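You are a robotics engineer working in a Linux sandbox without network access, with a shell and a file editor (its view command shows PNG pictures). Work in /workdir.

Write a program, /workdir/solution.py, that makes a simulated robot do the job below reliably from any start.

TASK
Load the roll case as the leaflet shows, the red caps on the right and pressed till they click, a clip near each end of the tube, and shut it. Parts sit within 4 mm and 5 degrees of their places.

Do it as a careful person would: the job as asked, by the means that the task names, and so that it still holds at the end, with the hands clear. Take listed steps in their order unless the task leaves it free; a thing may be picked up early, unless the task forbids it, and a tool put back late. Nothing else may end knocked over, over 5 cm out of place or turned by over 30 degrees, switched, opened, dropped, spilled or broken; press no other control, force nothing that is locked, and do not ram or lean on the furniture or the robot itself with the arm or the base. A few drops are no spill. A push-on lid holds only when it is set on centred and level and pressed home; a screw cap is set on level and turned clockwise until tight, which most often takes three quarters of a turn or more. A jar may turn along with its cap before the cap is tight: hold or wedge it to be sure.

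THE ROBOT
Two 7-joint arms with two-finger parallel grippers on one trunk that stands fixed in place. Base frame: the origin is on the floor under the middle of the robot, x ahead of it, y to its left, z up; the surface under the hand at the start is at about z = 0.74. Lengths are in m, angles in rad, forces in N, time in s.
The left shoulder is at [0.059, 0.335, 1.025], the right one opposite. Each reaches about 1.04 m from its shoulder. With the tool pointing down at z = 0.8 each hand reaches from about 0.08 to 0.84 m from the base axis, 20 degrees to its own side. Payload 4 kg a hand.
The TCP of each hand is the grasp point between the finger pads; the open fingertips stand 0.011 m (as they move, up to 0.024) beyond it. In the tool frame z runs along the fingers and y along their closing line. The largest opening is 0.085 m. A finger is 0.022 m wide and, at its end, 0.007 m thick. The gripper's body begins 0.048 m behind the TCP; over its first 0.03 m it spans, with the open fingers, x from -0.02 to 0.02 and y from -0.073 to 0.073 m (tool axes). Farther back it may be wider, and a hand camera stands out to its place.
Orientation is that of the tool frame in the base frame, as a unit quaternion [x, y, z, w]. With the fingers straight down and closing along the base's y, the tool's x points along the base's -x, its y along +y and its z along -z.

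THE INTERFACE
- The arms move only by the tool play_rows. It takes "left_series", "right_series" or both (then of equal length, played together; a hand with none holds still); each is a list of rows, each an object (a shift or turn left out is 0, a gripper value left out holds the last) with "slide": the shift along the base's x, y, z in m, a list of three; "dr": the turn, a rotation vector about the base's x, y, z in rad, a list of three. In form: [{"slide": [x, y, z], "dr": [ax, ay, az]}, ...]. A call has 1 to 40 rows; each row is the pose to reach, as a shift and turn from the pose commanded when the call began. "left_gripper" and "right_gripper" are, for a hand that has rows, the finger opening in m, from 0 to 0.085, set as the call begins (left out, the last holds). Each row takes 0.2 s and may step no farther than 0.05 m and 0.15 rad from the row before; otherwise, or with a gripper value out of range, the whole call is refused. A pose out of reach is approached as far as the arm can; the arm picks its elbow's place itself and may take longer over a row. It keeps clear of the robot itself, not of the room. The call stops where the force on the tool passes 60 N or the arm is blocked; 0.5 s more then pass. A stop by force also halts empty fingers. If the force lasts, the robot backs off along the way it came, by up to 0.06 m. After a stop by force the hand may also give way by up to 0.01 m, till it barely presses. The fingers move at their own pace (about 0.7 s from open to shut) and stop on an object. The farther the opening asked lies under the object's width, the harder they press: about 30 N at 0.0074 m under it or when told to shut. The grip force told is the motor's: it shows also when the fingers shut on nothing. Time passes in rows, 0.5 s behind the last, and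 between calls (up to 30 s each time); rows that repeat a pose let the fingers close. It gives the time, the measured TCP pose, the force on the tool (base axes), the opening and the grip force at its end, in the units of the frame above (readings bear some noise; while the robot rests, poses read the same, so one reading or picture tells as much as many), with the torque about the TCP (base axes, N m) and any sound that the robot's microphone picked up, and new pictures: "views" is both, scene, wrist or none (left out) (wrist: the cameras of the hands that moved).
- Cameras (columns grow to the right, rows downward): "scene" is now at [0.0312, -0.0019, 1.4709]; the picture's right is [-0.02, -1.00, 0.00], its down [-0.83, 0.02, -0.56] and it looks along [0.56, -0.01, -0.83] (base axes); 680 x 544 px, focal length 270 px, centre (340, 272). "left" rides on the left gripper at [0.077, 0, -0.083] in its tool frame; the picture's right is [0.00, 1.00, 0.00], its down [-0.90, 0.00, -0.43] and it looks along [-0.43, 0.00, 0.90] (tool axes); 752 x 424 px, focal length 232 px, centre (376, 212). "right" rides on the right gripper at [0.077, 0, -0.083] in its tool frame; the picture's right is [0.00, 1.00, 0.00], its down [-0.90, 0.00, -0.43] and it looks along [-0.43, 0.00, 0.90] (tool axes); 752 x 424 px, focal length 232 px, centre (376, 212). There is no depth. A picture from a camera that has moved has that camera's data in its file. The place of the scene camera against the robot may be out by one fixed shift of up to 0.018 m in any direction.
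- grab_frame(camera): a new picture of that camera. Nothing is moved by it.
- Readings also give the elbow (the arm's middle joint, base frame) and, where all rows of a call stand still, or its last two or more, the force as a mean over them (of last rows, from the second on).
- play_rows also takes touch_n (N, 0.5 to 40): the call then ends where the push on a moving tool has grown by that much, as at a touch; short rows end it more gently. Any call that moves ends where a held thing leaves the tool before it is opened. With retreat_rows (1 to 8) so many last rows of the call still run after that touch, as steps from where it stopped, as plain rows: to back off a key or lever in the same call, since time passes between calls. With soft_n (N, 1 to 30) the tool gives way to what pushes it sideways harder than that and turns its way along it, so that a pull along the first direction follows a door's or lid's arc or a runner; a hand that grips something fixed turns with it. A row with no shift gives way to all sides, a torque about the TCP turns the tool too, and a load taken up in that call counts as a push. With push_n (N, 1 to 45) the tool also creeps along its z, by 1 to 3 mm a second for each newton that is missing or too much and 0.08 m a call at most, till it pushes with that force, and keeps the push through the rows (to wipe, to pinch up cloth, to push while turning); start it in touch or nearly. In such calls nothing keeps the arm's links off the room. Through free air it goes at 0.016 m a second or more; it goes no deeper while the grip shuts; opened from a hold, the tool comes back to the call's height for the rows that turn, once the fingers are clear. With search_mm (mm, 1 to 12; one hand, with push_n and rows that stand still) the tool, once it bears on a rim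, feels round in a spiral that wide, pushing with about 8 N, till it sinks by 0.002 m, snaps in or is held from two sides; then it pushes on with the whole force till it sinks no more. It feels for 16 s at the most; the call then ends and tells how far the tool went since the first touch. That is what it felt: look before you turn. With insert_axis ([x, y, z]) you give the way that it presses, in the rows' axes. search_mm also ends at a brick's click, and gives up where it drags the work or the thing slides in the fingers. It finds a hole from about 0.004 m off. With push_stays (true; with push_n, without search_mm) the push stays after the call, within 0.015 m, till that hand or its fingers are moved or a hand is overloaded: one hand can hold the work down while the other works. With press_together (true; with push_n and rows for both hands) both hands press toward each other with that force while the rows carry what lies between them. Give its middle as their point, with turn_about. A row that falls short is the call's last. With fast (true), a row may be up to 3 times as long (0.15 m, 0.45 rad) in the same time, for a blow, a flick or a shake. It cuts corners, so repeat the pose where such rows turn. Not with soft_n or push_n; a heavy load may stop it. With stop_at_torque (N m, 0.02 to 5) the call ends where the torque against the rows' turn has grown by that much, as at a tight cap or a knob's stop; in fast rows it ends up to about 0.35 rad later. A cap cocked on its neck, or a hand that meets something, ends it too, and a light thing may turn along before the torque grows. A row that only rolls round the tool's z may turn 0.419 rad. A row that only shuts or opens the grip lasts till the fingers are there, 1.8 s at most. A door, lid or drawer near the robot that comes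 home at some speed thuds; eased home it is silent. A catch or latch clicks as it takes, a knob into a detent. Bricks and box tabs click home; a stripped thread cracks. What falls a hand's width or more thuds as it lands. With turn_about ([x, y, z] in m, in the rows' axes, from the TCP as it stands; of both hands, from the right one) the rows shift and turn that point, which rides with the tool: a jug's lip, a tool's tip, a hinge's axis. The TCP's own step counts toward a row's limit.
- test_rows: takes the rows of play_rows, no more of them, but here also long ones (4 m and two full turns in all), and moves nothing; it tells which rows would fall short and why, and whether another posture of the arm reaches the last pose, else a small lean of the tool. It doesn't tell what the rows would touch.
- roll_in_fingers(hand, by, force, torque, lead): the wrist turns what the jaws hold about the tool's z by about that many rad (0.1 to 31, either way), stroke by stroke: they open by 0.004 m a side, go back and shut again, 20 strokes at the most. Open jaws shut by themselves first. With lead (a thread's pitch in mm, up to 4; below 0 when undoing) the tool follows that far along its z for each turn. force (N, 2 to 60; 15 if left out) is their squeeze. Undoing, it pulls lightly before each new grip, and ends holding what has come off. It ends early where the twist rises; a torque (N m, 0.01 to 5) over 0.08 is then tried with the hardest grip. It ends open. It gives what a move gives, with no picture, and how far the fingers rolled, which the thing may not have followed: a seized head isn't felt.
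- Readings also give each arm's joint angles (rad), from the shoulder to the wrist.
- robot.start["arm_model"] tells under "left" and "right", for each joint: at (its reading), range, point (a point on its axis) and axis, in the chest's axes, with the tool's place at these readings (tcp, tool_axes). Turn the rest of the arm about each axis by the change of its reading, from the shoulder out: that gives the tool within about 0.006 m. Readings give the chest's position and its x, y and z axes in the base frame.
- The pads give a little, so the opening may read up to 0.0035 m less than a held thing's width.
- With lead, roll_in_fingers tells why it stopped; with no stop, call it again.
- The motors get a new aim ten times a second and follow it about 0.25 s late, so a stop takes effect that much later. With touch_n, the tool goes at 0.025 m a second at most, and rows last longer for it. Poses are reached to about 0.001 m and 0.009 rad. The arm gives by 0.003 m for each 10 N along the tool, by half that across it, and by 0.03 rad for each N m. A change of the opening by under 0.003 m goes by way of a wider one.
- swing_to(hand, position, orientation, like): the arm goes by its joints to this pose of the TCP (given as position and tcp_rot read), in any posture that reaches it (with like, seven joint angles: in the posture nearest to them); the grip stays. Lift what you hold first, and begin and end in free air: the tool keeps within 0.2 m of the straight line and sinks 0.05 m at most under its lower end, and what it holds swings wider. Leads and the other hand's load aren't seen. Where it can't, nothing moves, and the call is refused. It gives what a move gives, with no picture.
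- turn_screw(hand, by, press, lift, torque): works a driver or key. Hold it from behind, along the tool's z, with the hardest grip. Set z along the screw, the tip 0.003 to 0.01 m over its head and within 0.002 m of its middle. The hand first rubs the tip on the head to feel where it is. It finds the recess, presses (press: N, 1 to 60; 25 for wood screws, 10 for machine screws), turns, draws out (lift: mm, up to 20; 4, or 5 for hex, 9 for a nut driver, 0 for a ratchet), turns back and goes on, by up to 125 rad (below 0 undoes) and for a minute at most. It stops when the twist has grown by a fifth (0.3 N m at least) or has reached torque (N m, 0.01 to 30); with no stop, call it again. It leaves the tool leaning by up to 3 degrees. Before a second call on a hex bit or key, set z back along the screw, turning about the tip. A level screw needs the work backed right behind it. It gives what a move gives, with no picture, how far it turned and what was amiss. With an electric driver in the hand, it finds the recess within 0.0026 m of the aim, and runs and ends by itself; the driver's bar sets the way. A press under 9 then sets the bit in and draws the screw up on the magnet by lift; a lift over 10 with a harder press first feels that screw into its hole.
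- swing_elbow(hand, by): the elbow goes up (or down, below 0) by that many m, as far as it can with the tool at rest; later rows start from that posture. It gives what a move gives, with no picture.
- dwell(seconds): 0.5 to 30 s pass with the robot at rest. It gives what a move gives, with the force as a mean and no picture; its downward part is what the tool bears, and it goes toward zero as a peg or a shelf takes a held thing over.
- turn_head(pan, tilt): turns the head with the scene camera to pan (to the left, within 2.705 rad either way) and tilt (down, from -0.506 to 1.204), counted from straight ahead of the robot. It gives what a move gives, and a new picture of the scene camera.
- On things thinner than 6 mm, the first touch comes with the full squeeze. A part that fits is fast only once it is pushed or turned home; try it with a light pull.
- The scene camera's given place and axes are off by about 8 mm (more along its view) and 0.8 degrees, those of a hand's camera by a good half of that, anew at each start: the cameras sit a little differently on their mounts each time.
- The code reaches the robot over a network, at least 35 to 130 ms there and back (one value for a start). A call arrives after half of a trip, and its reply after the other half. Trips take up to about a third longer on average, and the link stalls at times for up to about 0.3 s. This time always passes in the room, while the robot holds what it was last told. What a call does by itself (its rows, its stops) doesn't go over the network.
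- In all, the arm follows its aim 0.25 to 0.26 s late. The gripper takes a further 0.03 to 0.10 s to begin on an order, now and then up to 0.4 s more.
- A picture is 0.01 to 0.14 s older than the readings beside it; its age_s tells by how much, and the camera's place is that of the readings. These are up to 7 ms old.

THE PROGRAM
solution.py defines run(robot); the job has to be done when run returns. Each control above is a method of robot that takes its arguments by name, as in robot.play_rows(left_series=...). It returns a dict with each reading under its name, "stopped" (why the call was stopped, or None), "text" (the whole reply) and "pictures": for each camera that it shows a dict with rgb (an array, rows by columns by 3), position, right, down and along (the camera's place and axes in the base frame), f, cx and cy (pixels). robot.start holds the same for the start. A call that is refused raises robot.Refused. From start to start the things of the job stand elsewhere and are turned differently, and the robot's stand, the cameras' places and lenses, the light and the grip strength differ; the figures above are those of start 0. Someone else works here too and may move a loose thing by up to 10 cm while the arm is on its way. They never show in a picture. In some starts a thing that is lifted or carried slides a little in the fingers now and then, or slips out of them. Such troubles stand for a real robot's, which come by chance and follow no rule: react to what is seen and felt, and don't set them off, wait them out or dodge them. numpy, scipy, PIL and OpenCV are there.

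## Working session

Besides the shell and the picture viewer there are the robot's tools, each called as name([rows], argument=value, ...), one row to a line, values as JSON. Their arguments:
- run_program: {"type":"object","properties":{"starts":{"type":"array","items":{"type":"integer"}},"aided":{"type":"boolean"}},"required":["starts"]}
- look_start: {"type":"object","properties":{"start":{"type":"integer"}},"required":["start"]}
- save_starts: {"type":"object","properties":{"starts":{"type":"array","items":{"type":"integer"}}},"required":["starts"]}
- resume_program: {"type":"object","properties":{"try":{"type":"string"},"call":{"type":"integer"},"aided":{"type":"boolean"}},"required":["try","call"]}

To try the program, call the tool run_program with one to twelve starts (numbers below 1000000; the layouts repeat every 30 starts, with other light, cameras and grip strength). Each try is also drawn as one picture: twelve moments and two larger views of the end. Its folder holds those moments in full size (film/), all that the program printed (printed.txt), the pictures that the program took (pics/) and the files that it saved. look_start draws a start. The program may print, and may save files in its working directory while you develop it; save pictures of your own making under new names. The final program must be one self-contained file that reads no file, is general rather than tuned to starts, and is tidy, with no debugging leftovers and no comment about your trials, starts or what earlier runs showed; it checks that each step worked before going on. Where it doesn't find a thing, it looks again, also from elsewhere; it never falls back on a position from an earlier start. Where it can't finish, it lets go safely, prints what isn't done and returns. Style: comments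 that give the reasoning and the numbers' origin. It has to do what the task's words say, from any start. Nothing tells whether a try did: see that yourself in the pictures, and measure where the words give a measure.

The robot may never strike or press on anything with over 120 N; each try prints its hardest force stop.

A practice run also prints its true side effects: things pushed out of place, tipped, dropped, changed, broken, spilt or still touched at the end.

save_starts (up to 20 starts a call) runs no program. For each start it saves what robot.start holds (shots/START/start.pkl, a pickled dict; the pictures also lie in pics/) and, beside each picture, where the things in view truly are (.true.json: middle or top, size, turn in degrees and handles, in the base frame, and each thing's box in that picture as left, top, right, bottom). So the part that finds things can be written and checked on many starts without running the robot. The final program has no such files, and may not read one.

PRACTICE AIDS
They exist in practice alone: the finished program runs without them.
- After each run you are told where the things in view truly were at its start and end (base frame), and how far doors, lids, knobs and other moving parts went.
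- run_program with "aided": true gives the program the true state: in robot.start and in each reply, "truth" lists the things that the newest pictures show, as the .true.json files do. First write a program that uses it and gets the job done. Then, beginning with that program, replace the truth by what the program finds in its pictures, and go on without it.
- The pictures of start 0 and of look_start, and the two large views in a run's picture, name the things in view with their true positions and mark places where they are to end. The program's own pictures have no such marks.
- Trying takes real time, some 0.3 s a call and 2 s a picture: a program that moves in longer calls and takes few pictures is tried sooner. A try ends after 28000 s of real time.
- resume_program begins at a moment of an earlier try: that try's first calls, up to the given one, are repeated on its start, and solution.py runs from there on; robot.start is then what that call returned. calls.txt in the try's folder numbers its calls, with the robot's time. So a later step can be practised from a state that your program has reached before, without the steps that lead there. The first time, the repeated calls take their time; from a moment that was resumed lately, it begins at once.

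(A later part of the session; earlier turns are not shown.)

```bash
cd /workdir; cat src/e_job.py
```

```text
# ---------------------------------------------------------------- the job

class Job:
    def __init__(self, robot):
        reading = dict(robot.start)
        self.left, self.right = Hand(robot, "left", reading), Hand(robot, "right", reading)
        self.sight = Sight(robot, self.left, self.right)
        self.troubles = (Trouble, robot.Refused)
        self.done = False                   # the present step has let go of its part: no repeating it
        self.roll = self.tube = None        # as they sit in the right hand
        self.barred = []                    # grasps at which the fingers met something
        self.lid_down = False

    @property
    def case(self):
        return self.sight.case

    def in_case(self, x, y, z, axis, lean, depth):
        """Tool pose across the case's y axis, with the point `depth` beyond the TCP at x, y, z."""
        return placing(Z * depth, self.case.at(x, y, z), across(axis * self.case.R[:, 1], axis * -lean))

    # ------------------------------------------------------------ picking up

    def take(self, hand, part, pose, opening, confirm=True):
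        """Close on a part from the hover in front of it. A slight early touch is put up with."""
        hand.go(pose.back(30), grip=opening)
        hand.settle()
        if confirm:
            self.sight.confirm(hand, part)
        if not hand.go(pose, touch=4):
            short = norm(hand.pose.p - pose.p)
            hand.go(hand.aim.back(2))
            if short > 9:
                self.barred.append(pose)
                raise Trouble(f"the fingers met something above the {part.kind.name}")
        hand.grip(0)
        if abs(hand.gap - part.kind.width) > 3.5:
            hand.grip(opening)
            raise Trouble(f"the fingers missed the {part.kind.name}")
        return part.gripped(hand.pose)

    def pick_rod(self, hand, kind):
        """Pick a roll or the tube at its middle, a spindle next to its head. Gives it in tool axes."""
        finder, part = self.sight.rod(kind)
        if finder is not hand:
            finder.park()
        depth = 11 if kind.width > 20 else 15
        shift = 37 - kind.length / 2 if kind is SPINDLE else 0     # between the head and the tray's rest
        grasps = [placing(Z * depth, part.p + part.axis * shift, across(axis, lean))
                  for lean in (0, 12, -12, 24, -24, 32, -32, 40, -40)
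                  for axis in ([part.axis] if kind is SPINDLE else [part.toward(-X).axis, part.toward(X).axis])]
        hover, pose = hand.choose([pose.back(130), pose] for pose in grasps if hand.stretch(pose) < 215)
        hand.travel(hand.rise(), hover, grip=85)
        held = self.take(hand, part.toward(pose.R[:, 0]), pose, kind.width + (22 if kind.width > 20 else 13))
        hand.lift(hand.aim.back(30), hand.aim.back(30).moved(Z * 90))
        return held

    def pick_fitting(self, hand, kind):
        """Pick a cap or a clip where the fingers have most room. Gives it in tool axes.
        A cap is taken by a leaning hand, which then clears the table with the cap level.
        What lies flat is taken from one end, to be held much like what stands."""
        part, picture = self.sight.fitting(hand, kind)
        others = [other for sort in (CAP, CLIP) for other in spot_fittings(picture, sort, part.p, 70)
                  if other.score > 0.09 and norm(other.p - part.p) > 15]
        opening, best_lean = kind.width + 11, 0
        if abs(part.axis[2]) < 0.5:
            best_lean = 50
            grasps = [placing(vec(-4, 0, FINGER - 5), part.p, across(part.axis * way) @ spin(Y * lean))
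                      for way in (1, -1) for lean in (50, 35, 20)]
        else:
            grasps = [placing(Z * (FINGER - (0 if kind is CAP else 3)), part.p, spin(Z * yaw * hand.sign) @ spin(Y * -lean) @ DOWN)
                      for yaw in range(-20, 290, 10) for lean in ((22,) if kind is CAP else (0, 15))]

        def cost(pose):
            lean_and_yaw = hand.split(pose.R)
            barred = sum(norm(pose.p - other.p) < 25 and abs(pose.R[:, 1] @ other.R[:, 1]) > 0.9 for other in self.barred)
            return (max(clutter(picture, part, pose), 0.05) * 500 + max(0, 6 - finger_room(others, pose, opening)) * 20
                    + barred * 200 + max(0, hand.stretch(pose) - 170) / 2
                    + abs(lean_and_yaw[3] * hand.sign - 90) / 25 + abs(norm(lean_and_yaw[:3]) - best_lean))

        grasps = sorted((pose for pose in grasps if self.sight.clear_of_case(pose, opening)), key=cost)
        hover, pose = hand.choose([pose.back(90), pose] for pose in grasps)
        hand.travel(hover)
        held = self.take(hand, part, pose, opening)
        hand.lift(hand.aim.moved(Z * 90))
        return held.toward(Z + X)

    # ------------------------------------------------------------ rolls and spindles

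    def show(self, held):
        """The left hand holds a rod before the lid, for the right camera to see how it sits.
        The rod's end is kept near the robot's middle, where the right arm has room to look."""
        end = np.clip(-85 - self.case.p[1], -90, 40)
        pose = carrying(held, self.case.at(15, end + held.kind.length / 2, 170), -self.case.R[:, 1], 0)
        if held.kind is SPINDLE:            # its tip is swung clear of the lid before it is carried over
            turned = self.left.drawn_in(Pose(self.left.aim.p, pose.R))
            self.left.travel(turned, pose.moved(-70 * self.case.R[:, 0]))
        self.left.travel(pose)
        held, _ = self.sight.held_rod(self.left, self.right, held)
        self.right.park()
        return held

    def lay_roll(self, kind, x):
        hand = self.left
        held = self.show(self.pick_rod(hand, kind))
        # No finger fits between the back roll and the back wall: that roll is set on the
        # front slope of its cradle by a leaning hand, and rolls home.
        x, z, lean = (x - 10, CRADLE_Z + 6, 35) if x > 50 else (x, CRADLE_Z, 15)

        def above(height):
            return carrying(held, self.case.at(x, 0, z + height), -self.case.R[:, 1], lean)

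        hand.travel(above(70))
        hand.settle()
        hand.go(above(-1), touch=3)
        if norm(hand.pose.p - above(0).p) > 7:
            raise Trouble(f"the {kind.name} did not go down into its cradle")
        self.sight.check_case()
        hand.grip(kind.width + 8)
        self.done, self.sight.empty = True, False
        hand.go(hand.aim.back(70))
        hand.park()

    def roll_at(self, x, y, z):
        """The pose in which the right hand has the roll of lane x at this place."""
        return carrying(self.roll, self.case.at(x, y, z), self.case.R[:, 1], -self.roll_lean(x))

    @staticmethod
    def roll_lean(x):
        """At the back, the far finger has to pass over the back wall."""
        return 52 if x > 50 else 25

    def lift_roll(self, kind, x):
        """The right hand lifts a roll till the bottom of its core is level with the slots' bottoms."""
        hand, (roll, _) = self.right, self.sight.laid(kind, x, CRADLE_Z)
        pose = self.in_case(x - 1, -35, CRADLE_Z, 1, self.roll_lean(x), 16)
        hand.travel(pose.back(80), grip=46)
        self.roll = Part(kind, vec(self.take(hand, roll, pose, 46, confirm=False).p[0], 0, 16), X)
        hand.go(self.roll_at(x, 0, 55), step=10)
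        hand.settle()

    def thread_spindle(self, kind, x):
        """A spindle that does not go in has mostly sagged in the fingers, and is looked at again."""
        held = self.pick_rod(self.left, SPINDLE)
        for _ in range(4):
            held = self.show(held)
            if self.feed_spindle(held, kind, x):
                return
            self.withdraw(self.right)
        raise Trouble("the spindle did not slide through the roll")

    def feed_spindle(self, held, kind, x):
        """Feed a spindle through the left slot into the roll, as far as the fingers can take it."""
        left = self.left

        def feed(depth, lean):
            # The core leaves 8 mm of play. It is used to keep the head high and near at first,
            # clear of the roll tray and the leaflet's stand.
            slope = min(5, math.degrees(5.5 / max(depth, 1)))
            axis = self.case.R @ spin(Z * slope * (x > 50) * 0.8) @ spin(X * slope) @ -Y
            return carrying(held, self.case.at(x, WALL, 57) + axis * (depth - SPINDLE.length / 2), axis, lean)

        depths = (12, 30, 60, 90, 140, 220, held.end()[0] - 20)
        way = left.choose([feed(-10, lean).moved(Z * 60 - X * 20), feed(-10, lean)] + [feed(d, lean) for d in depths]
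                          for lean in ((25, 35, 15) if x > 50 else (15, 25, 0)))
        left.travel(way[0])
        self.sight.check_case()
        self.lift_roll(kind, x)
        left.go(way[1])
        left.settle(about=held.end(), within=1.5)
        if not left.go(*way[2:], touch=8):
            left.go(*(pose for pose in way[:1:-1] if (pose.p - left.aim.p) @ self.case.R[:, 1] > 0), way[1], way[0])
            return False
        left.grip(28)
        self.done = True
        left.go(left.aim.back(45))
        return True

    def behind_head(self, x, gap, z):
        """The nearly shut left fingers, their edge this gap behind the head of a spindle at home."""
        return self.in_case(x, WALL + HEAD + 11 + gap, z, -1, max(0, x / 4), 18)

    def push_spindle(self, kind, x):
        """Push the spindle's tip out through the right slot, and let the roll down."""
        left, right = self.left, self.right
        if not right.trail:
            self.lift_roll(kind, x)
            left.travel(self.behind_head(x, 57, 190), grip=8)
        left.go(self.behind_head(x, 57, 95), self.behind_head(x, 57, 59), grip=8)
        for shift in round_about(2.5, self.case.R[:, 0], Z):
            right.go(self.roll_at(x, 0, 55).moved(shift))
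            if left.go(self.behind_head(x, 16, 56), self.behind_head(x, 3, 50), touch=8):
                break
            left.go(self.behind_head(x, 40, 58))
        else:
            raise Trouble("the spindle did not pass the right wall")
        # Pressing the cap on will push the spindle, and the roll with it, some 2 mm to the left.
        right.go(self.roll_at(x, -1.5, CRADLE_Z + 1.5), step=6)
        left.go(self.behind_head(x, -2, 47), touch=3)
        left.go(left.aim.moved(self.case.R[:, 1] * 10), left.rise())
        right.grip(46)
        self.done = True
        right.go(right.aim.back(80))
        right.park()
        left.park()

    def trim(self, what, measure, mend):
        """Shift parts along the case, the worst first, till all are well within the 4 mm allowed.
        A look is good to 1 mm. Work on one part may jog the others, so all are measured each time."""
        for limit in (1.6, 1.6, 1.6, 2, 2, 2.5, 3):
            place, off = max(measure(), key=lambda entry: abs(entry[1]))
            if abs(off) < limit:
                return self.right.park()
            mend(place, off)
        raise Trouble(f"the {what} do not stay in their places")

    def centre_rolls(self):
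        """No finger fits round the back roll now, so the fingertips ride on a roll's shoulders and drag it."""
        hand = self.right

        def measure():
            return [(x, self.case.local(self.sight.laid(kind, x, CRADLE_Z + 1)[0].p)[1]) for kind, x in LANES]

        def drag(x, off):
            pose = self.in_case(x, -35, CRADLE_Z + 1, 1, 22, FINGER + 12)
            hand.travel(pose.back(40), grip=28)
            hand.go(pose.back(8))
            hand.go(pose.back(-6), touch=3)
            hand.go(hand.aim.back(-1))      # some 3 N more, for the pads to hold
            hand.go(hand.aim.moved(self.case.R[:, 1] * -off), step=1.5)
            hand.grip(36)
            hand.go(hand.aim.back(40))

        self.trim("rolls", measure, drag)

    # ------------------------------------------------------------ caps

    def press_cap(self, x):
        """The left fingers back the spindle's head, or the press would slide the whole case."""
        left, right = self.left, self.right
        held = self.pick_fitting(right, CAP)
        axis = self.case.R[:, 1]

        def cap_at(short, lean):
            return carrying(held, self.case.at(x, -WALL - 11 - short, SLOT_Z), axis, lean)

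        way = right.choose([cap_at(70, lean).moved(Z * 110), cap_at(28, lean).moved(Z * 60), cap_at(24, lean), cap_at(-4, lean)]
                           for lean in (0, -15, -30, 15))
        right.travel(*way[:2])
        self.sight.check_case()
        right.go(way[2])
        left.travel(self.behind_head(x, 14, 190), grip=8)
        left.go(self.behind_head(x, 14, 47))
        left.go(self.behind_head(x, -2, 47), touch=2.5)
        right.settle(about=held.p)
        right.heard = ""
        for shift in round_about(3, Z, self.case.R[:, 0]):
            right.go(way[2].moved(shift))
            right.go(way[3].moved(shift), touch=14)
            for _ in range(3):
                if "snap" not in right.heard and norm(right.force) < 20:
                    right.go(right.aim.moved(axis * 2.5), hold=1)
            # Without the snap, only a cap that stands a light pull is on.
            if "snap" in right.heard or self.stands_pull(right, way[2].moved(shift)):
                break
        else:
            raise Trouble("the cap did not click")
        left.go(left.aim.moved(axis * 15))
        right.grip(36)
        self.done = True
        right.go(right.aim.back(50))
        left.park()
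        right.park()

    def stands_pull(self, hand, goal):
        """Ease off the push, then pull with less than the 8 N at which the case slides."""
        hand.go(hand.pose.moved(unit(goal.p - hand.pose.p) * 3))
        return not hand.go(goal, touch=5)

    # ------------------------------------------------------------ the tube and its clips

    def hold_out(self, side, aside=0):
        """The right hand holds one end of the tube out to the left: near the robot's middle and
        some 0.5 m ahead, where both arms have room. Gives the tube, its axis toward that end."""
        x, y = np.clip(480 - self.case.p[0], -110, 20), np.clip(-140 - self.case.p[1], -190, -110)
        z = 190 - 0.3 * x                   # seen from the front, it then has the plain lid behind it
        self.right.travel(carrying(self.tube, self.case.at(x, y - aside, z), self.case.R[:, 1] * side, 0))
        return self.tube.out_of(self.right.pose).toward(Y)

    def has_clip(self, side):
        """Look at one end of the tube, and at how the tube sits in the fingers."""
        self.hold_out(side)
        self.tube, picture = self.sight.held_rod(self.right, self.left, self.tube)
        self.left.park()
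        return any(place > 30 for place in clips_on(picture, self.tube.out_of(self.right.pose).toward(Y)))

    def fit_clip(self, side):
        left = self.left
        self.hold_out(side, 190)            # out there it turns clear of the lid
        if self.has_clip(side):
            return
        self.hold_out(side, 190)
        clip = self.pick_fitting(left, CLIP)
        left.park()
        tube = self.hold_out(side)

        def clip_at(y, lean):
            return carrying(clip, tube.p + tube.axis * y, -tube.axis, lean)

        way = left.choose([clip_at(240, lean).moved(Z * 40), clip_at(175, lean), clip_at(158, lean), clip_at(CLIP_Y, lean)]
                          for lean in (0, 30, -30, 50, -50))
        left.travel(*way[:2])
        left.settle(about=clip.p, within=0.6)
        for shift in round_about(1.8, Z, self.case.R[:, 0]):
            if left.go(way[1].moved(shift), way[2].moved(shift), touch=4, step=5):
                break
            left.go(left.aim.moved(tube.axis * 5))
        else:
            raise Trouble("the clip did not go on")
        left.go(way[3].moved(shift), step=15)
        left.settle(about=clip.p)
        left.grip(34)
        left.go(left.aim.moved(tube.axis * 90))
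        left.park()
        if not self.has_clip(side):
            raise Trouble("the clip is not on the tube")

    def fit_tube(self):
        hand = self.right
        self.tube = self.pick_rod(hand, TUBE)
        for side in (-1, 1):
            self.attempt(self.fit_clip, side, hands=[self.left])

        def above(height):
            return carrying(self.tube, self.case.at(POCKET_X, 0, POCKET_Z + height), self.case.R[:, 1], 0)

        hand.travel(above(60))
        self.sight.check_case()
        hand.go(above(28))
        hand.settle()
        for shift in round_about(2, self.case.R[:, 1], self.case.R[:, 0]):     # it has 2 mm of play at each end
            hand.go(above(28).moved(shift))
            hand.go(above(-12).moved(shift), touch=3)
            if hand.pose.p[2] < above(4).p[2]:
                break
        else:
            raise Trouble("the tube did not go down into its pockets")
        hand.grip(24)
        self.done = True
        hand.go(hand.aim.back(80))

    def place_clips(self):
        """The clips can still be slid along the tube where it lies."""
        hand = self.right

        def measure():
            tube, picture = self.sight.laid(TUBE, POCKET_X, POCKET_Z)
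            places = [place + self.case.local(tube.p)[1] for place in clips_on(picture, tube)]
            if not places or min(places) > -30 or max(places) < 30:
                raise Trouble("a clip is not seen on the tube")
            return [(CLIP_Y, max(places) - CLIP_Y), (-CLIP_Y, min(places) + CLIP_Y)]

        def slide(y, off):
            pose = self.in_case(POCKET_X, y + off, POCKET_Z, 1, 0, 18)
            hand.travel(pose.back(70), grip=32)
            self.take(hand, Part(CLIP, pose.at(0, 0, 18), pose.R[:, 0]), pose, 32, confirm=False)
            hand.go(hand.aim.moved(self.case.R[:, 1] * -off), step=3)
            hand.grip(32)
            hand.go(hand.aim.back(70))

        self.trim("clips", measure, slide)

    # ------------------------------------------------------------ the lid

    def swing_lid(self):
        """The lid's edge rides loosely between the fingers: the far one pushes it on till it
        sinks by its own weight, the near one lets it down."""
        def edge(hand, y, angle, offset, reach=15):
            lean = 32 + 16 * (1 - angle / LID_OPEN)
            point = HINGE + Y * y + spin(Y * angle) @ (-X * LID)
            pose = self.in_case(*point, -hand.sign, lean, 22 - reach)
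            return pose.moved(self.case.R @ spin(Y * -lean) @ X * offset)

        def way(hand, y):
            arc = ((112, -12), (104, -21), (96, -21), (88, -21), (75, -19), (60, -14), (45, 0), (30, 16), (15, 16), (6, 16), (1, 16))
            return ([edge(hand, y, 112, -12, -45)] + [edge(hand, y, *spot) for spot in arc]
                    + [edge(hand, y, 0, 16, -25)])

        hand, y = min(((hand, y) for hand in (self.left, self.right) for y in range(-120, 121, 30)),
                      key=lambda c: max(c[0].stretch(pose) for pose in way(*c)) + abs(c[1]) / 5)
        poses = way(hand, y)
        hand.grip(45)
        hand.travel(poses[0])
        self.sight.check_case()
        hand.go(poses[1], touch=4)
        self.sight.lid_touched = True
        hand.go(*poses[2:-3], step=12)
        hand.go(*poses[-3:], step=5)
        hand.park()

    def shut_lid(self):
        def clicked():
            return "click" in self.left.heard + self.right.heard

        self.left.heard = self.right.heard = ""
        if not self.lid_down:
            self.swing_lid()
        if not clicked():
            hand, pose = self.right, self.in_case(-95, 0, RIM + 4, 1, 10, FINGER)      # over the catch
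            hand.travel(pose.moved(Z * 130), grip=8)
            self.lid_down = not hand.go(pose.moved(Z * -4), touch=20)
            hand.park()
        if not clicked():
            raise Trouble("the lid did not click shut")

    # ------------------------------------------------------------ the whole

    def withdraw(self, hand):
        """Put back what a hand holds, the way it came, and take the hand aside."""
        way, hand.trail = hand.trail[::-1], []
        try:
            if way and hand.gap > 5:
                hand.go(*way[:-2], step=48)
                hand.go(*way[-2:], touch=4)
        except self.troubles:               # the way back is barred: set it down where it is
            hand.go(hand.aim.moved(Z * (TABLE + FINGER - hand.aim.p[2])), touch=4)
        hand.grip(min(85, hand.gap + 9))
        if hand.aim.p[2] < TABLE + 150:
            hand.go(hand.aim.back(50))
        hand.park()

    def attempt(self, step, *arguments, hands=()):
        """Try a step up to four times. Each try finds its parts anew."""
        for tries_left in (3, 2, 1, 0):
            self.done = False
            try:
                if self.left.parked and self.right.parked:
                    self.sight.follow_case()
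                return step(*arguments)
            except self.troubles as trouble:
                print(trouble)
                for hand in hands or sorted((self.right, self.left), key=lambda hand: bool(hand.trail)):
                    self.withdraw(hand)     # an empty hand first: it may be in the other's way back
                if self.done:
                    return None
                if not tries_left:
                    raise

    def run(self):
        plan = [("find the case", self.sight.survey)]
        for kind, x in LANES:
            plan += [(f"lay the {kind.name} in", self.lay_roll, kind, x), ("thread its spindle", self.thread_spindle, kind, x),
                     ("push it home", self.push_spindle, kind, x)]
        plan += [(f"cap the spindle of the {kind.name}", self.press_cap, x) for kind, x in LANES]
        plan += [("put the clips on the tube and lay it in", self.fit_tube), ("set the clips' places", self.place_clips),
                 ("centre the rolls", self.centre_rolls), ("shut the lid", self.shut_lid)]
        try:
            self.left.park()
            self.right.park()
            while plan:
                self.attempt(*plan[0][1:])
                del plan[0]
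        except self.troubles:
            print("Not done: " + "; ".join(entry[0] for entry in plan))


def run(robot):
    Job(robot).run()
```

```bash
cd /workdir; cat src/a_base.py src/b_parts.py src/c_hand.py
```

```text
import math

import cv2
import numpy as np
from scipy import ndimage, optimize
from scipy.spatial.transform import Rotation

# Lengths are in mm and angles in degrees, except where the robot is spoken to.
TABLE = 740.0
X, Y, Z = np.eye(3)
DOWN = np.diag([-1.0, 1.0, -1.0])       # fingers straight down, closing along the base's y


class Trouble(Exception):
    """A step did not work out. It may be tried again."""


def vec(*values):
    return np.array(values, float)


def norm(v):
    return float(np.linalg.norm(v))


def unit(v):
    return v / norm(v)


def spin(vector):
    """Rotation matrix of a rotation vector in degrees."""
    return Rotation.from_rotvec(np.radians(vector)).as_matrix()


def spin_of(matrix):
    return np.degrees(Rotation.from_matrix(matrix).as_rotvec())


def heading(v):
    return math.degrees(math.atan2(v[1], v[0]))


def across(axis, lean=0.0):
    """Tool axes for gripping a rod from above: x along it, then rolled round it by lean."""
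    z = spin(axis * lean) @ unit(axis * axis[2] - Z)
    return np.column_stack([axis, np.cross(z, axis), z])


def round_about(distance, a, b):
    """Shifts to try one after another: none, then this far to six sides in the plane of a and b."""
    return [0 * a] + [distance * (a * math.cos(t) + b * math.sin(t)) for t in np.radians((0, 180, 60, 240, 120, 300))]


class Pose:
    """A frame: origin p and axes R (as columns)."""

    def __init__(self, p, R):
        self.p, self.R = np.asarray(p, float), R

    def at(self, *xyz):
        return self.p + self.R @ vec(*xyz)

    def world(self, points):
        return self.p + np.asarray(points) @ self.R.T

    def local(self, points):
        return (np.asarray(points) - self.p) @ self.R

    def moved(self, shift):
        return Pose(self.p + shift, self.R)

    def back(self, distance):
        return self.moved(-distance * self.R[:, 2])


def placing(offset, point, R):
    """The tool pose with axes R that brings a spot given in tool axes to a point."""
    return Pose(point - R @ offset, R)


# ---------------------------------------------------------------- the parts
# The case's frame: origin on the table under its middle, x to the hinge, y to the left.

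WALL, RIM = 162.0, 68.0                 # outer face and top of the side walls, 5 mm thick
SLOT_Z, CRADLE_Z = 44.0, 36.0           # axis of a spindle in its slots, of a roll in its cradle
POCKET_X, POCKET_Z = -90.0, 51.5        # axis of the tube in its pockets
HINGE, LID, LID_OPEN = vec(112, 0, 68), 227.0, 112.0
CLIP_Y = 113.0                          # the clips' middles in the leaflet's view from above
HEAD = 14.0                             # length of a spindle's head
FINGER = 23.0                           # nearly shut fingertips stand this far beyond the TCP


class Kind:
    """A sort of part. All are cylinders."""

    def __init__(self, name, width, length):
        self.name, self.width, self.length = name, width, length


PAPER = Kind("parchment roll", 38, 300)
FOIL = Kind("aluminium foil roll", 37, 300)
FILM = Kind("clear film roll", 37, 300)
SPINDLE = Kind("roll spindle", 12, 356)
TUBE = Kind("guide tube", 14, 310)
CAP = Kind("spindle cap", 26, 20)
CLIP = Kind("guide clip", 21.5, 30)
LANES = ((PAPER, 79.0), (FOIL, 21.0), (FILM, -37.0))    # the leaflet's order, and x of the slots


class Part:
    """A cylinder's middle and axis. The axis points to a spindle's tip and a cap's mouth.
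    The score tells how clearly it was seen."""

    def __init__(self, kind, p, axis, score=0.0):
        self.kind, self.p, self.axis, self.score = kind, p, axis, score

    def end(self, side=1):
        return self.p + self.axis * side * self.kind.length / 2

    def within(self, frame):
        return Part(self.kind, frame.local(self.p), self.axis @ frame.R)

    def out_of(self, frame):
        return Part(self.kind, frame.world(self.p), frame.R @ self.axis)

    def toward(self, direction):
        return Part(self.kind, self.p, self.axis * (1 if self.axis @ direction >= 0 else -1), self.score)

    def gripped(self, tool):
        """The part in tool axes, once the flat pads have centred and squared it."""
        return Part(self.kind, tool.local(self.p) * (1, 0, 1), unit(self.axis @ tool.R * (1, 0, 1)))


def carrying(held, p, axis, lean):
    """The tool pose that gives a part held as `held` (tool axes) the middle p and this axis."""
    in_tool = np.column_stack([held.axis, Y, np.cross(held.axis, Y)])
    return placing(held.p, p, across(axis, lean) @ in_tool.T)


# ---------------------------------------------------------------- the arms

POSTURE = vec(-1.5, 0.65, -1.3, 1.4, 0.6, 1.6, 1.5)     # joint angles of either arm when parked


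class Hand:
    """One arm with its gripper and camera."""

    def __init__(self, robot, side, reading):
        self.robot, self.side, self.reading = robot, side, reading
        self.sign = 1 if side == "left" else -1
        self.shoulder = vec(59, 335 * self.sign, 1025)
        self.rest = vec(400, 600 * self.sign, 1070)     # out of the other arm's way and the head's sight
        self.aim = self.pose                # where the tool was last asked to be
        self.mount = np.zeros(6)            # the camera's error on its mount
        self.heard = ""
        self.trail = []                     # while it holds something: its way through free air since the grip

    @property
    def pose(self):
        return Pose(1000 * np.array(self.reading[self.side + "_position"]),
                    Rotation.from_quat(self.reading[self.side + "_tcp_rot"]).as_matrix())

    @property
    def gap(self):
        return 1000 * self.reading[self.side + "_finger_gap"]

    @property
    def force(self):
        return np.array(self.reading[self.side + "_ft_force"])

    @property
    def parked(self):
        return norm(self.aim.p - self.rest) < 5

    def split(self, R):
        """R as (lean, yaw). The last joint allows about 30 degrees of yaw one way and 300
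        the other, mirrored between the arms, so the yaw is counted within that range."""
        axis = np.cross(-Z, R[:, 2])
        lean = axis / max(norm(axis), 1e-9) * math.degrees(math.atan2(norm(axis), -R[2, 2]))
        yaw = heading((spin(-lean) @ R @ DOWN)[:, 0])
        return np.append(lean, self.sign * ((self.sign * yaw + 45) % 360 - 45))

    def path(self, way, step, about):
        """Poses row by row through the waypoints; the spot `about` (tool axes) goes straight."""
        poses, last = [], self.aim
        for goal in way:
            a, b = self.split(last.R), self.split(goal.R)
            p, q = last.world(about), goal.world(about)
            angle = math.radians(norm(b[:3] - a[:3]) + abs(b[3] - a[3]))
            count = math.ceil(max(1, angle / 0.14 - 0.02, (norm(q - p) + angle * norm(about)) / step))
            for share in np.arange(1, count + 1) / count:
                c = a + (b - a) * share
                pose = placing(about, p + (q - p) * share, spin(c[:3]) @ spin(Z * c[3]) @ DOWN)
                poses.append(self.drawn_in(pose, max(200, self.stretch(last), self.stretch(goal))))
            last = goal
        return poses

    def series(self, poses, origin):
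        rows, last = [], np.zeros(3)
        for pose in poses:
            turn = spin_of(pose.R @ origin.R.T)
            if norm(turn - last) > 180:     # past half a turn the vector has flipped
                turn -= 360 * unit(turn)
            rows.append({"slide": ((pose.p - origin.p) / 1000).tolist(), "dr": np.radians(turn).tolist()})
            last = turn
        return {self.side + "_series": rows}

    def play(self, poses, origin, **options):
        """One call of rows. Tells whether it ran to its end."""
        reply = self.robot.play_rows(**self.series(poses, origin), **options)
        self.reading.update(reply)
        self.heard += " ".join(line for line in reply["text"].splitlines() if line.startswith("heard"))
        stop = reply["stopped"] or ""
        if stop or "out of reach" in reply["text"]:
            self.aim = self.pose
            # Fingertips that only rode on a thing are also told that it has left them.
            if "as much as was asked" not in stop and (self.trail or "left the tool" not in stop):
                raise Trouble(f"the {self.side} hand stopped short: {stop or 'out of reach'}")
        if self.trail and self.gap < 4:
            raise Trouble(f"the {self.side} hand has lost what it held")
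        return not stop

    def go(self, *way, grip=None, step=45, touch=None, hold=0, about=np.zeros(3)):
        """Move through the waypoints. False if a touch (in N) ended the move early."""
        if norm(self.aim.p - self.pose.p) > 15:     # a stop of the other arm has shifted this one
            self.aim = self.pose
        poses = self.path(way, step, about)
        poses += poses[-1:] * hold
        options = {} if touch is None else {"touch_n": touch}
        if grip is not None:
            options[self.side + "_gripper"] = grip / 1000
        for first in range(0, len(poses), 20):      # 20 rows keep a call's turn under 180 degrees
            rows = poses[first:first + 20]
            if not self.play(rows, self.aim, **options):
                return False
            self.aim = rows[-1]
        return True

    def grip(self, opening):
        self.go(self.aim, grip=opening)
        self.trail = [] if opening else [self.aim]

    def lift(self, *way):
        self.go(*way)
        self.trail += way

    def settle(self, about=np.zeros(3), within=0.8):
        """Friction in the joints leaves the tool a few mm off; ask again for what is missing.
        The correction stays in force for the moves that follow."""
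        goal = self.aim
        for _ in range(4):
            if norm(goal.world(about) - self.pose.world(about)) < within:
                break
            self.aim = self.pose
            self.go(goal, hold=1)

    def stretch(self, pose):
        """How far the wrist, 310 mm behind the TCP, is from the middle of its range (mm).
        It can be 245 to 735 mm from the shoulder."""
        return abs(norm(pose.back(310).p - self.shoulder) - 490)

    def drawn_in(self, pose, limit=200):
        """The pose, shifted level toward the shoulder if the arm would be stretched too far."""
        out = pose.back(310).p - self.shoulder
        allowed = math.sqrt(max((490 + limit) ** 2 - out[2] ** 2, 0))
        return pose.moved(-unit(out * vec(1, 1, 0)) * max(0.0, norm(out[:2]) - allowed))

    def can(self, *way):
        """Whether the arm can follow the waypoints from where it is."""
        if any(self.stretch(pose) > 232 for pose in way):
            return False
        poses = self.path(way, 150, np.zeros(3))
        poses = [poses[k] for k in np.unique(np.linspace(0, len(poses) - 1, 40).round().astype(int))]
        reply = self.robot.test_rows(**self.series(poses, self.aim))
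        return not reply.get(self.side + " hand would fall short")

    def choose(self, ways):
        """The first of several lists of waypoints that the arm can follow."""
        ways = list(ways)
        for way in ways:
            if self.can(*way):
                return way
        self.park()                         # which also sets the arm's posture right
        for way in ways:
            if self.can(*way):
                return way
        raise Trouble(f"out of the {self.side} hand's reach")

    def rise(self, height=TABLE + 190):
        """The pose straight above the present one at which it is safe to travel."""
        return self.aim.moved(Z * max(0.0, height - self.aim.p[2]))

    def swivel(self):
        """How far the elbow is swung outward from its highest place (degrees), and how far
        that place is above the middle of the elbow's circle (mm)."""
        line = unit(self.pose.back(310).p - self.shoulder)
        out = unit(np.cross(Z, line))
        up = np.cross(line, out)
        elbow = 1000 * np.array(self.reading[self.side + "_elbow"]) - self.shoulder
        return (math.degrees(math.atan2(elbow @ out * self.sign, elbow @ up)),
                math.hypot(elbow @ out, elbow @ up) * up[2])

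    def trim_elbow(self):
        """Rows let the elbow drift. Over the top, the shoulder or the wrist turns inside out
        and runs into its stops later, so the elbow is kept some 45 degrees outward."""
        angle, height = self.swivel()
        if 3 < angle < 33 or angle > 70 and self.aim.R[2, 2] < -0.8:
            by = height * (math.cos(math.radians(47)) - math.cos(math.radians(angle)))
            self.reading.update(self.robot.swing_elbow(hand=self.side, by=by / 1000))

    def travel(self, *way, grip=None):
        """A long move through free air. The elbow drifts about as far as the arm turns round the
        shoulder, so it is trimmed every 20 degrees of that, or every six rows."""
        def bearing(pose):
            return heading(pose.back(310).p - self.shoulder)

        poses = self.path(way, 45, np.zeros(3))
        while poses:
            count = 1
            while count < min(6, len(poses)) and abs(bearing(poses[count]) - bearing(self.aim)) < 20:
                count += 1
            self.trim_elbow()
            self.go(*poses[:count], grip=grip, step=48)
            if self.trail:
                self.trail += poses[:count]
            del poses[:count]
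        self.trim_elbow()

    def swing_home(self):
        """Go to the resting place by the joints, which sets the arm's posture right."""
        for yaw in (135, 45, 225):
            pose = Pose(self.rest, spin(Z * yaw * self.sign) @ DOWN)
            try:
                self.reading.update(self.robot.swing_to(
                    hand=self.side, position=(pose.p / 1000).tolist(), like=POSTURE.tolist(),
                    orientation=Rotation.from_matrix(pose.R).as_quat().tolist()))
            except self.robot.Refused:
                continue
            self.aim = pose
            return

    def park(self):
        if self.swivel()[0] < 3 and self.aim.p[0] < 400:    # rows cannot bring the elbow back over the top
            self.go(self.rise(1020))
            self.swing_home()
        if not self.parked:
            yaw = np.clip(self.sign * self.split(self.aim.R)[3], 0, 230) * self.sign
            try:
                self.travel(self.rise(), Pose(self.rest, spin(Z * yaw) @ DOWN))
            except Trouble:
                pass                        # a joint is at its end; the swing gets round that
        angles = np.array(self.reading[self.side + "_joint angles"])
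        if abs(angles - POSTURE)[:6].max() > 0.9 or angles[6] < -2 or not self.parked:
            self.swing_home()
```

```bash
cd /workdir; cat src/d3_rods.py src/d4_fittings.py
```

```text
# ---------------------------------------------------------------- finding rods

def spot_rods(picture, kind, centre, reach, turn=90, toward=X):
    """Level rods of about this kind's size that are lighter than the ground on both sides,
    with their middles within reach of the centre and at its height. The clearest comes first."""
    inner, outer = round(kind.width / 6 - 1), round(kind.width / 3.2 + 2)
    ss, ts = steps(reach + 150, 5), steps(reach + 40, 2)
    peaks = []
    for angle in steps(turn, 2):
        axis = spin(Z * angle) @ toward
        points = grid(centre, axis, np.cross(Z, axis), ss, ts)
        red = cv2.blur(picture.colours(points)[..., 0], (3, 1))     # both trays are darkest in red
        on = np.minimum(np.roll(red, inner, 1), np.roll(red, -inner, 1))
        beside = np.maximum(np.roll(red, outer, 1), np.roll(red, -outer, 1))
        ridge = np.maximum(1 - beside / (on + 1), -0.2) * picture.shows(points)
        score = cv2.blur(ridge, (1, round(kind.length / 10) * 2 - 1)) * (np.hypot(*np.ix_(ss, ts)) < reach)
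        for i, j in np.argwhere((score > 0.15) & (score == cv2.dilate(score, np.ones((41, 9))))):
            peaks.append(Part(kind, points[i, j], axis, score[i, j]))
    rods = []
    for rod in sorted(peaks, key=lambda rod: -rod.score):
        if all(norm(np.cross(rod.p - other.p, other.axis)) > kind.width + 12 or norm(rod.p - other.p) > 250
               for other in rods):
            rods.append(rod)
    return rods


def facing(picture, rod):
    """Unit vectors square to a rod: toward the camera, and across the line of sight."""
    side = unit(np.cross(rod.axis, rod.p - picture.eye.p))
    return np.cross(rod.axis, side), side


def fit_sides(picture, rod, plane, span, reach):
    """The rod, shifted and turned within a plane (given by its normal) till both of its
    outlines lie on edges. Only the stretch `span` along it is looked at."""
    front, side = facing(picture, rod)
    radius = rod.kind.width / 2
    half = round(2 * radius / math.sqrt(1 - (radius / ((picture.eye.p - rod.p) @ front)) ** 2))
    ss, ts = np.arange(*span, 2.0), steps(half / 2 + reach + 3, 0.5)
    points = grid(rod.p, rod.axis, side, ss, ts)
    slope = cv2.GaussianBlur(np.gradient(picture.colours(points), axis=1), (0, 0), 1, sigmaY=1.5)
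    # The root lets a faint edge all along count for more than a bright gleam here and there.
    edge = np.sqrt(np.minimum(np.linalg.norm(slope, axis=2), 30)) * picture.shows(points)
    pair = np.sqrt(edge[:, :-2 * half] * edge[:, 2 * half:])
    seen = pair[:, pair.shape[1] // 2] > 0
    if seen.sum() < 15:
        return Part(rod.kind, rod.p, rod.axis)
    ss, pair, shifts = ss[seen], pair[seen], steps(reach, 0.5)
    share = np.linspace(0, 1, len(ss))
    columns = 2 * (shifts[:, None, None] * (1 - share) + shifts[None, :, None] * share + reach + 3)
    fit = ndimage.map_coordinates(pair, np.broadcast_arrays(np.arange(len(ss)), columns), order=1).mean(2)
    i, j = np.unravel_index(fit.argmax(), fit.shape)
    ends = []
    for s, t in ((ss[0], peak(fit[:, j], shifts)), (ss[-1], peak(fit[i], shifts))):
        ray = rod.p + rod.axis * s + side * t - picture.eye.p
        ends.append(picture.eye.p + ray * ((rod.p - picture.eye.p) @ plane) / (ray @ plane))
    axis = unit(ends[1] - ends[0])
    return Part(rod.kind, ends[0] - axis * ss[0], axis, fit[i, j])


def skin(picture, rod, ss, arc):
    """Points on the rod's surface within `arc` degrees of the line that faces the camera."""
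    front, side = facing(picture, rod)
    angles = np.radians(steps(arc, 10))
    ring = rod.kind.width / 2 * (np.outer(np.cos(angles), front) + np.outer(np.sin(angles), side))
    return rod.p + np.outer(ss, rod.axis)[:, None] + ring


def fit_ends(picture, rod, marks, reach):
    """The rod, shifted along itself till edges cross it at the marks (mm from its middle)."""
    shifts, fits = steps(reach, 0.5), []
    for mark in marks:
        points = skin(picture, rod, mark + shifts, 40)
        step = np.gradient(picture.colours(points).mean(1), axis=0) * picture.shows(points).all(1)[:, None]
        fits.append(np.sqrt(np.linalg.norm(ndimage.gaussian_filter1d(step, 2, axis=0), axis=1)))
    joint = np.prod([ndimage.maximum_filter1d(fit, 7) + fit / 10 for fit in fits], axis=0)
    near = abs(shifts - shifts[joint.argmax()]) <= 3
    shift = np.mean([peak(fit[near], shifts[near]) for fit in fits])
    return Part(rod.kind, rod.p + rod.axis * shift, rod.axis, min(fit[near].max() for fit in fits))


def fit_held(picture, rod, tool):
    """A held rod, from the sight of its end. It may have sagged about the line between the pads,
    or slid a little, but it stays in their plane."""
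    half, grip = rod.kind.length / 2, (tool.p - rod.p) @ rod.axis
    pivot, fits = rod.p + rod.axis * grip, []
    for angle in steps(15):
        for slid in (-4, 0, 4):
            axis = spin(tool.R[:, 1] * angle) @ rod.axis
            guess = Part(rod.kind, pivot + tool.R[:, 2] * slid - axis * grip, axis)
            sides = fit_sides(picture, guess, tool.R[:, 1], (max(half - 170, 30), half - 12), 3)
            fit = fit_ends(picture, sides, (half,), 15)
            fit.score = (sides.score - max(norm(np.cross(fit.p - pivot, fit.axis)) - 3, 0) / 10) * fit.score ** 0.25
            fits.append(fit)
    return max(fits, key=lambda fit: fit.score)


def tell_apart(picture, rod):
    """The rod with its ends fitted. A thin one is the tube or a spindle, whose bright shaft is
    32 mm longer. In the tray a spindle's dark head is toward the robot, in the hand to the left."""
    if rod.kind.width > 20:
        return fit_ends(picture, rod, (-150, 150), 25)
    tube = fit_ends(picture, Part(TUBE, rod.p, rod.axis), (-155, 155), 35)
    shaft = fit_ends(picture, rod, (-171, 171), 35)
    if tube.score > shaft.score:
        return tube
    axis = shaft.toward(X - Y).axis
    return Part(SPINDLE, shaft.p - axis * HEAD / 2, axis, shaft.score)


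def sort_rolls(rods, pictures):
    """Give the rolls their kinds. The parchment is tan. The foil mirrors the dark tray, and is
    darker than the film; the film is loaded last, so a lone white roll is the film."""
    def colour(rod):
        return np.mean([picture.colours(skin(picture, rod, steps(110, 4), 70)).mean((0, 1)) for picture in pictures], 0)

    rolls = sorted((rod for rod in rods if rod.kind.width > 20), key=lambda rod: -colour(rod)[0])
    whites = [FILM, FOIL]
    for rod in rolls:
        red, _, blue = colour(rod)
        rod.kind = PAPER if blue < 0.65 * red else whites.pop(0) if whites else None
    return rods


# ---------------------------------------------------------------- finding caps and clips

def tint(kind, rgb):
    """How red (for a cap) or blue (for a clip) a colour is, whatever its brightness.
    Counting blue with red keeps out the tan of the parchment and of the fittings' tray."""
    red, green, blue = np.moveaxis(rgb, -1, 0)
    return (red + blue - 2 * green if kind is CAP else 3 * (blue - red)) / (red + green + blue + 90)


def spot_fittings(picture, kind, centre, reach):
    """Small patches of this kind's colour on the level of the centre, the clearest first."""
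    points = grid(centre, X, Y, steps(reach, 2), steps(reach, 2))
    colour, seen = tint(kind, picture.colours(points)), picture.shows(points)
    if kind is CLIP:                        # fill its bore, through which the ground may show
        colour = cv2.morphologyEx(cv2.GaussianBlur(colour, (0, 0), 0.7), cv2.MORPH_CLOSE, np.ones((9, 9)))
    colour = cv2.GaussianBlur(colour, (0, 0), 2.5 if kind is CLIP else 2)
    ground = np.maximum(cv2.morphologyEx(colour, cv2.MORPH_OPEN, np.ones((25, 25))), np.median(colour[seen]))
    score = (colour - ground) * seen
    parts = []
    for i, j in np.argwhere((score > 0.06) & (score == cv2.dilate(score, np.ones((11, 11))))):
        near = np.s_[max(i - 8, 0):i + 9, max(j - 8, 0):j + 9]
        parts.append(Part(kind, points[near][score[near] > score[i, j] / 2].mean(0), -Z, score[i, j]))
    return sorted(parts, key=lambda part: -part.score)


def outline(picture, part):
    """48 pixels spread evenly round a part's silhouette, and the outward directions there."""
    front, side = facing(picture, part)
    angles = np.radians(np.arange(0, 360, 10))
    ring = part.kind.width / 2 * (np.outer(np.cos(angles), front) + np.outer(np.sin(angles), side))
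    hull = cv2.convexHull(picture.pixels([part.end(1) + ring, part.end(-1) + ring]).reshape(-1, 2).astype(np.float32))
    hull = np.vstack([hull[:, 0], hull[0]])
    run = np.append(0, np.cumsum(np.hypot(*np.diff(hull, axis=0).T)))
    pixels = np.column_stack([np.interp(np.arange(48) / 48 * run[-1], run, c) for c in hull.T])
    along = np.roll(pixels, -1, 0) - np.roll(pixels, 1, 0)
    return pixels, along[:, ::-1] * (1, -1) / np.hypot(*along.T)[:, None]


def match_outline(picture, part, reach):
    """Slide a part's silhouette over the picture, by up to reach (mm), to where it has edges all
    round and the part's colour within. Gives the part there, at the same height."""
    pixels, outward = outline(picture, part)
    shifts = steps(reach * picture.f / picture.eye.local(part.p)[2], 0.5)
    slides = grid(0, vec(1, 0), vec(0, 1), shifts, shifts).reshape(-1, 1, 2)
    inner, outer = (cv2.remap(picture.rgb, (pixels + slides + outward * d).astype(np.float32), None, cv2.INTER_LINEAR)
                    for d in (-1.2, 1.2))
    edge = np.sqrt(np.minimum(np.linalg.norm(inner - outer, axis=2), 90)) / 10
    fit = (edge + np.clip(tint(part.kind, inner) - tint(part.kind, outer), -0.2, 0.2) * 2).mean(1).reshape(len(shifts), -1)
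    i, j = np.unravel_index(fit.argmax(), fit.shape)
    pixel = picture.pixels(part.p) + (peak(fit[:, j], shifts), peak(fit[i], shifts))
    return Part(part.kind, picture.spot(pixel, part.p[2]), part.axis, fit[i, j])


def fit_fitting(pictures, part, reach):
    """The part moved to where it fits all pictures."""
    for limit in (reach, 3):
        seen = [match_outline(picture, part, limit) for picture in pictures]
        part = Part(part.kind, meeting(pictures, [q.p for q in seen]), part.axis, min(q.score for q in seen))
    return part


def clips_on(picture, tube):
    """How far from the tube's middle the clips on it are. Each is measured by the far edge of
    its blue stretch, since the near edge runs on into its end face."""
    ss, eye = steps(170, 0.5), (picture.eye.p - tube.p) @ tube.axis
    points = skin(picture, Part(CLIP, tube.p, tube.axis), ss, 30)
    blue = tint(CLIP, picture.colours(points).mean(1))
    blue = (blue - np.median(blue)) * picture.shows(points).all(1)
    labels, count = ndimage.label(blue > max(blue.max() / 2, 0.12))
    stretches = [ss[labels == k + 1] - eye for k in range(count)]
    edges = [max(stretch, key=abs) for stretch in stretches if np.ptp(stretch) > CLIP.length * 0.6]
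    return [eye + edge - math.copysign(CLIP.length / 2 - 0.7, edge) for edge in edges]      # 0.7: its rounded rim


def finger_room(fittings, pose, opening):
    """The least gap between the open fingers, 22 by 12 mm each at a fitting's height, and these fittings."""
    gaps = [np.hypot(*np.maximum(abs(pose.local(part.p + Z * 8)[:2]) - (11, opening / 2 + 12), 0)) - part.kind.width / 2
            for part in fittings]
    return min(gaps, default=99)


def clutter(picture, part, pose):
    """How much is in the way of the open fingers: the edges in their footprints, seen from above."""
    ahead = unit(np.cross(pose.R[:, 1], -Z))
    foot = vec(*pose.at(0, 0, FINGER)[:2], TABLE + 9)
    near = part.kind.width / 2 + 3
    worst = 0.0
    for side in (1, -1):
        patch = picture.colours(grid(foot, ahead, pose.R[:, 1] * side, steps(15), np.arange(near, near + 14)))
        patch = np.log(cv2.GaussianBlur(patch, (0, 0), 0.8) + 20)
        worst = max(worst, np.percentile(np.linalg.norm(np.gradient(patch, axis=(0, 1)), axis=(0, 3)), 95))
    return worst
```

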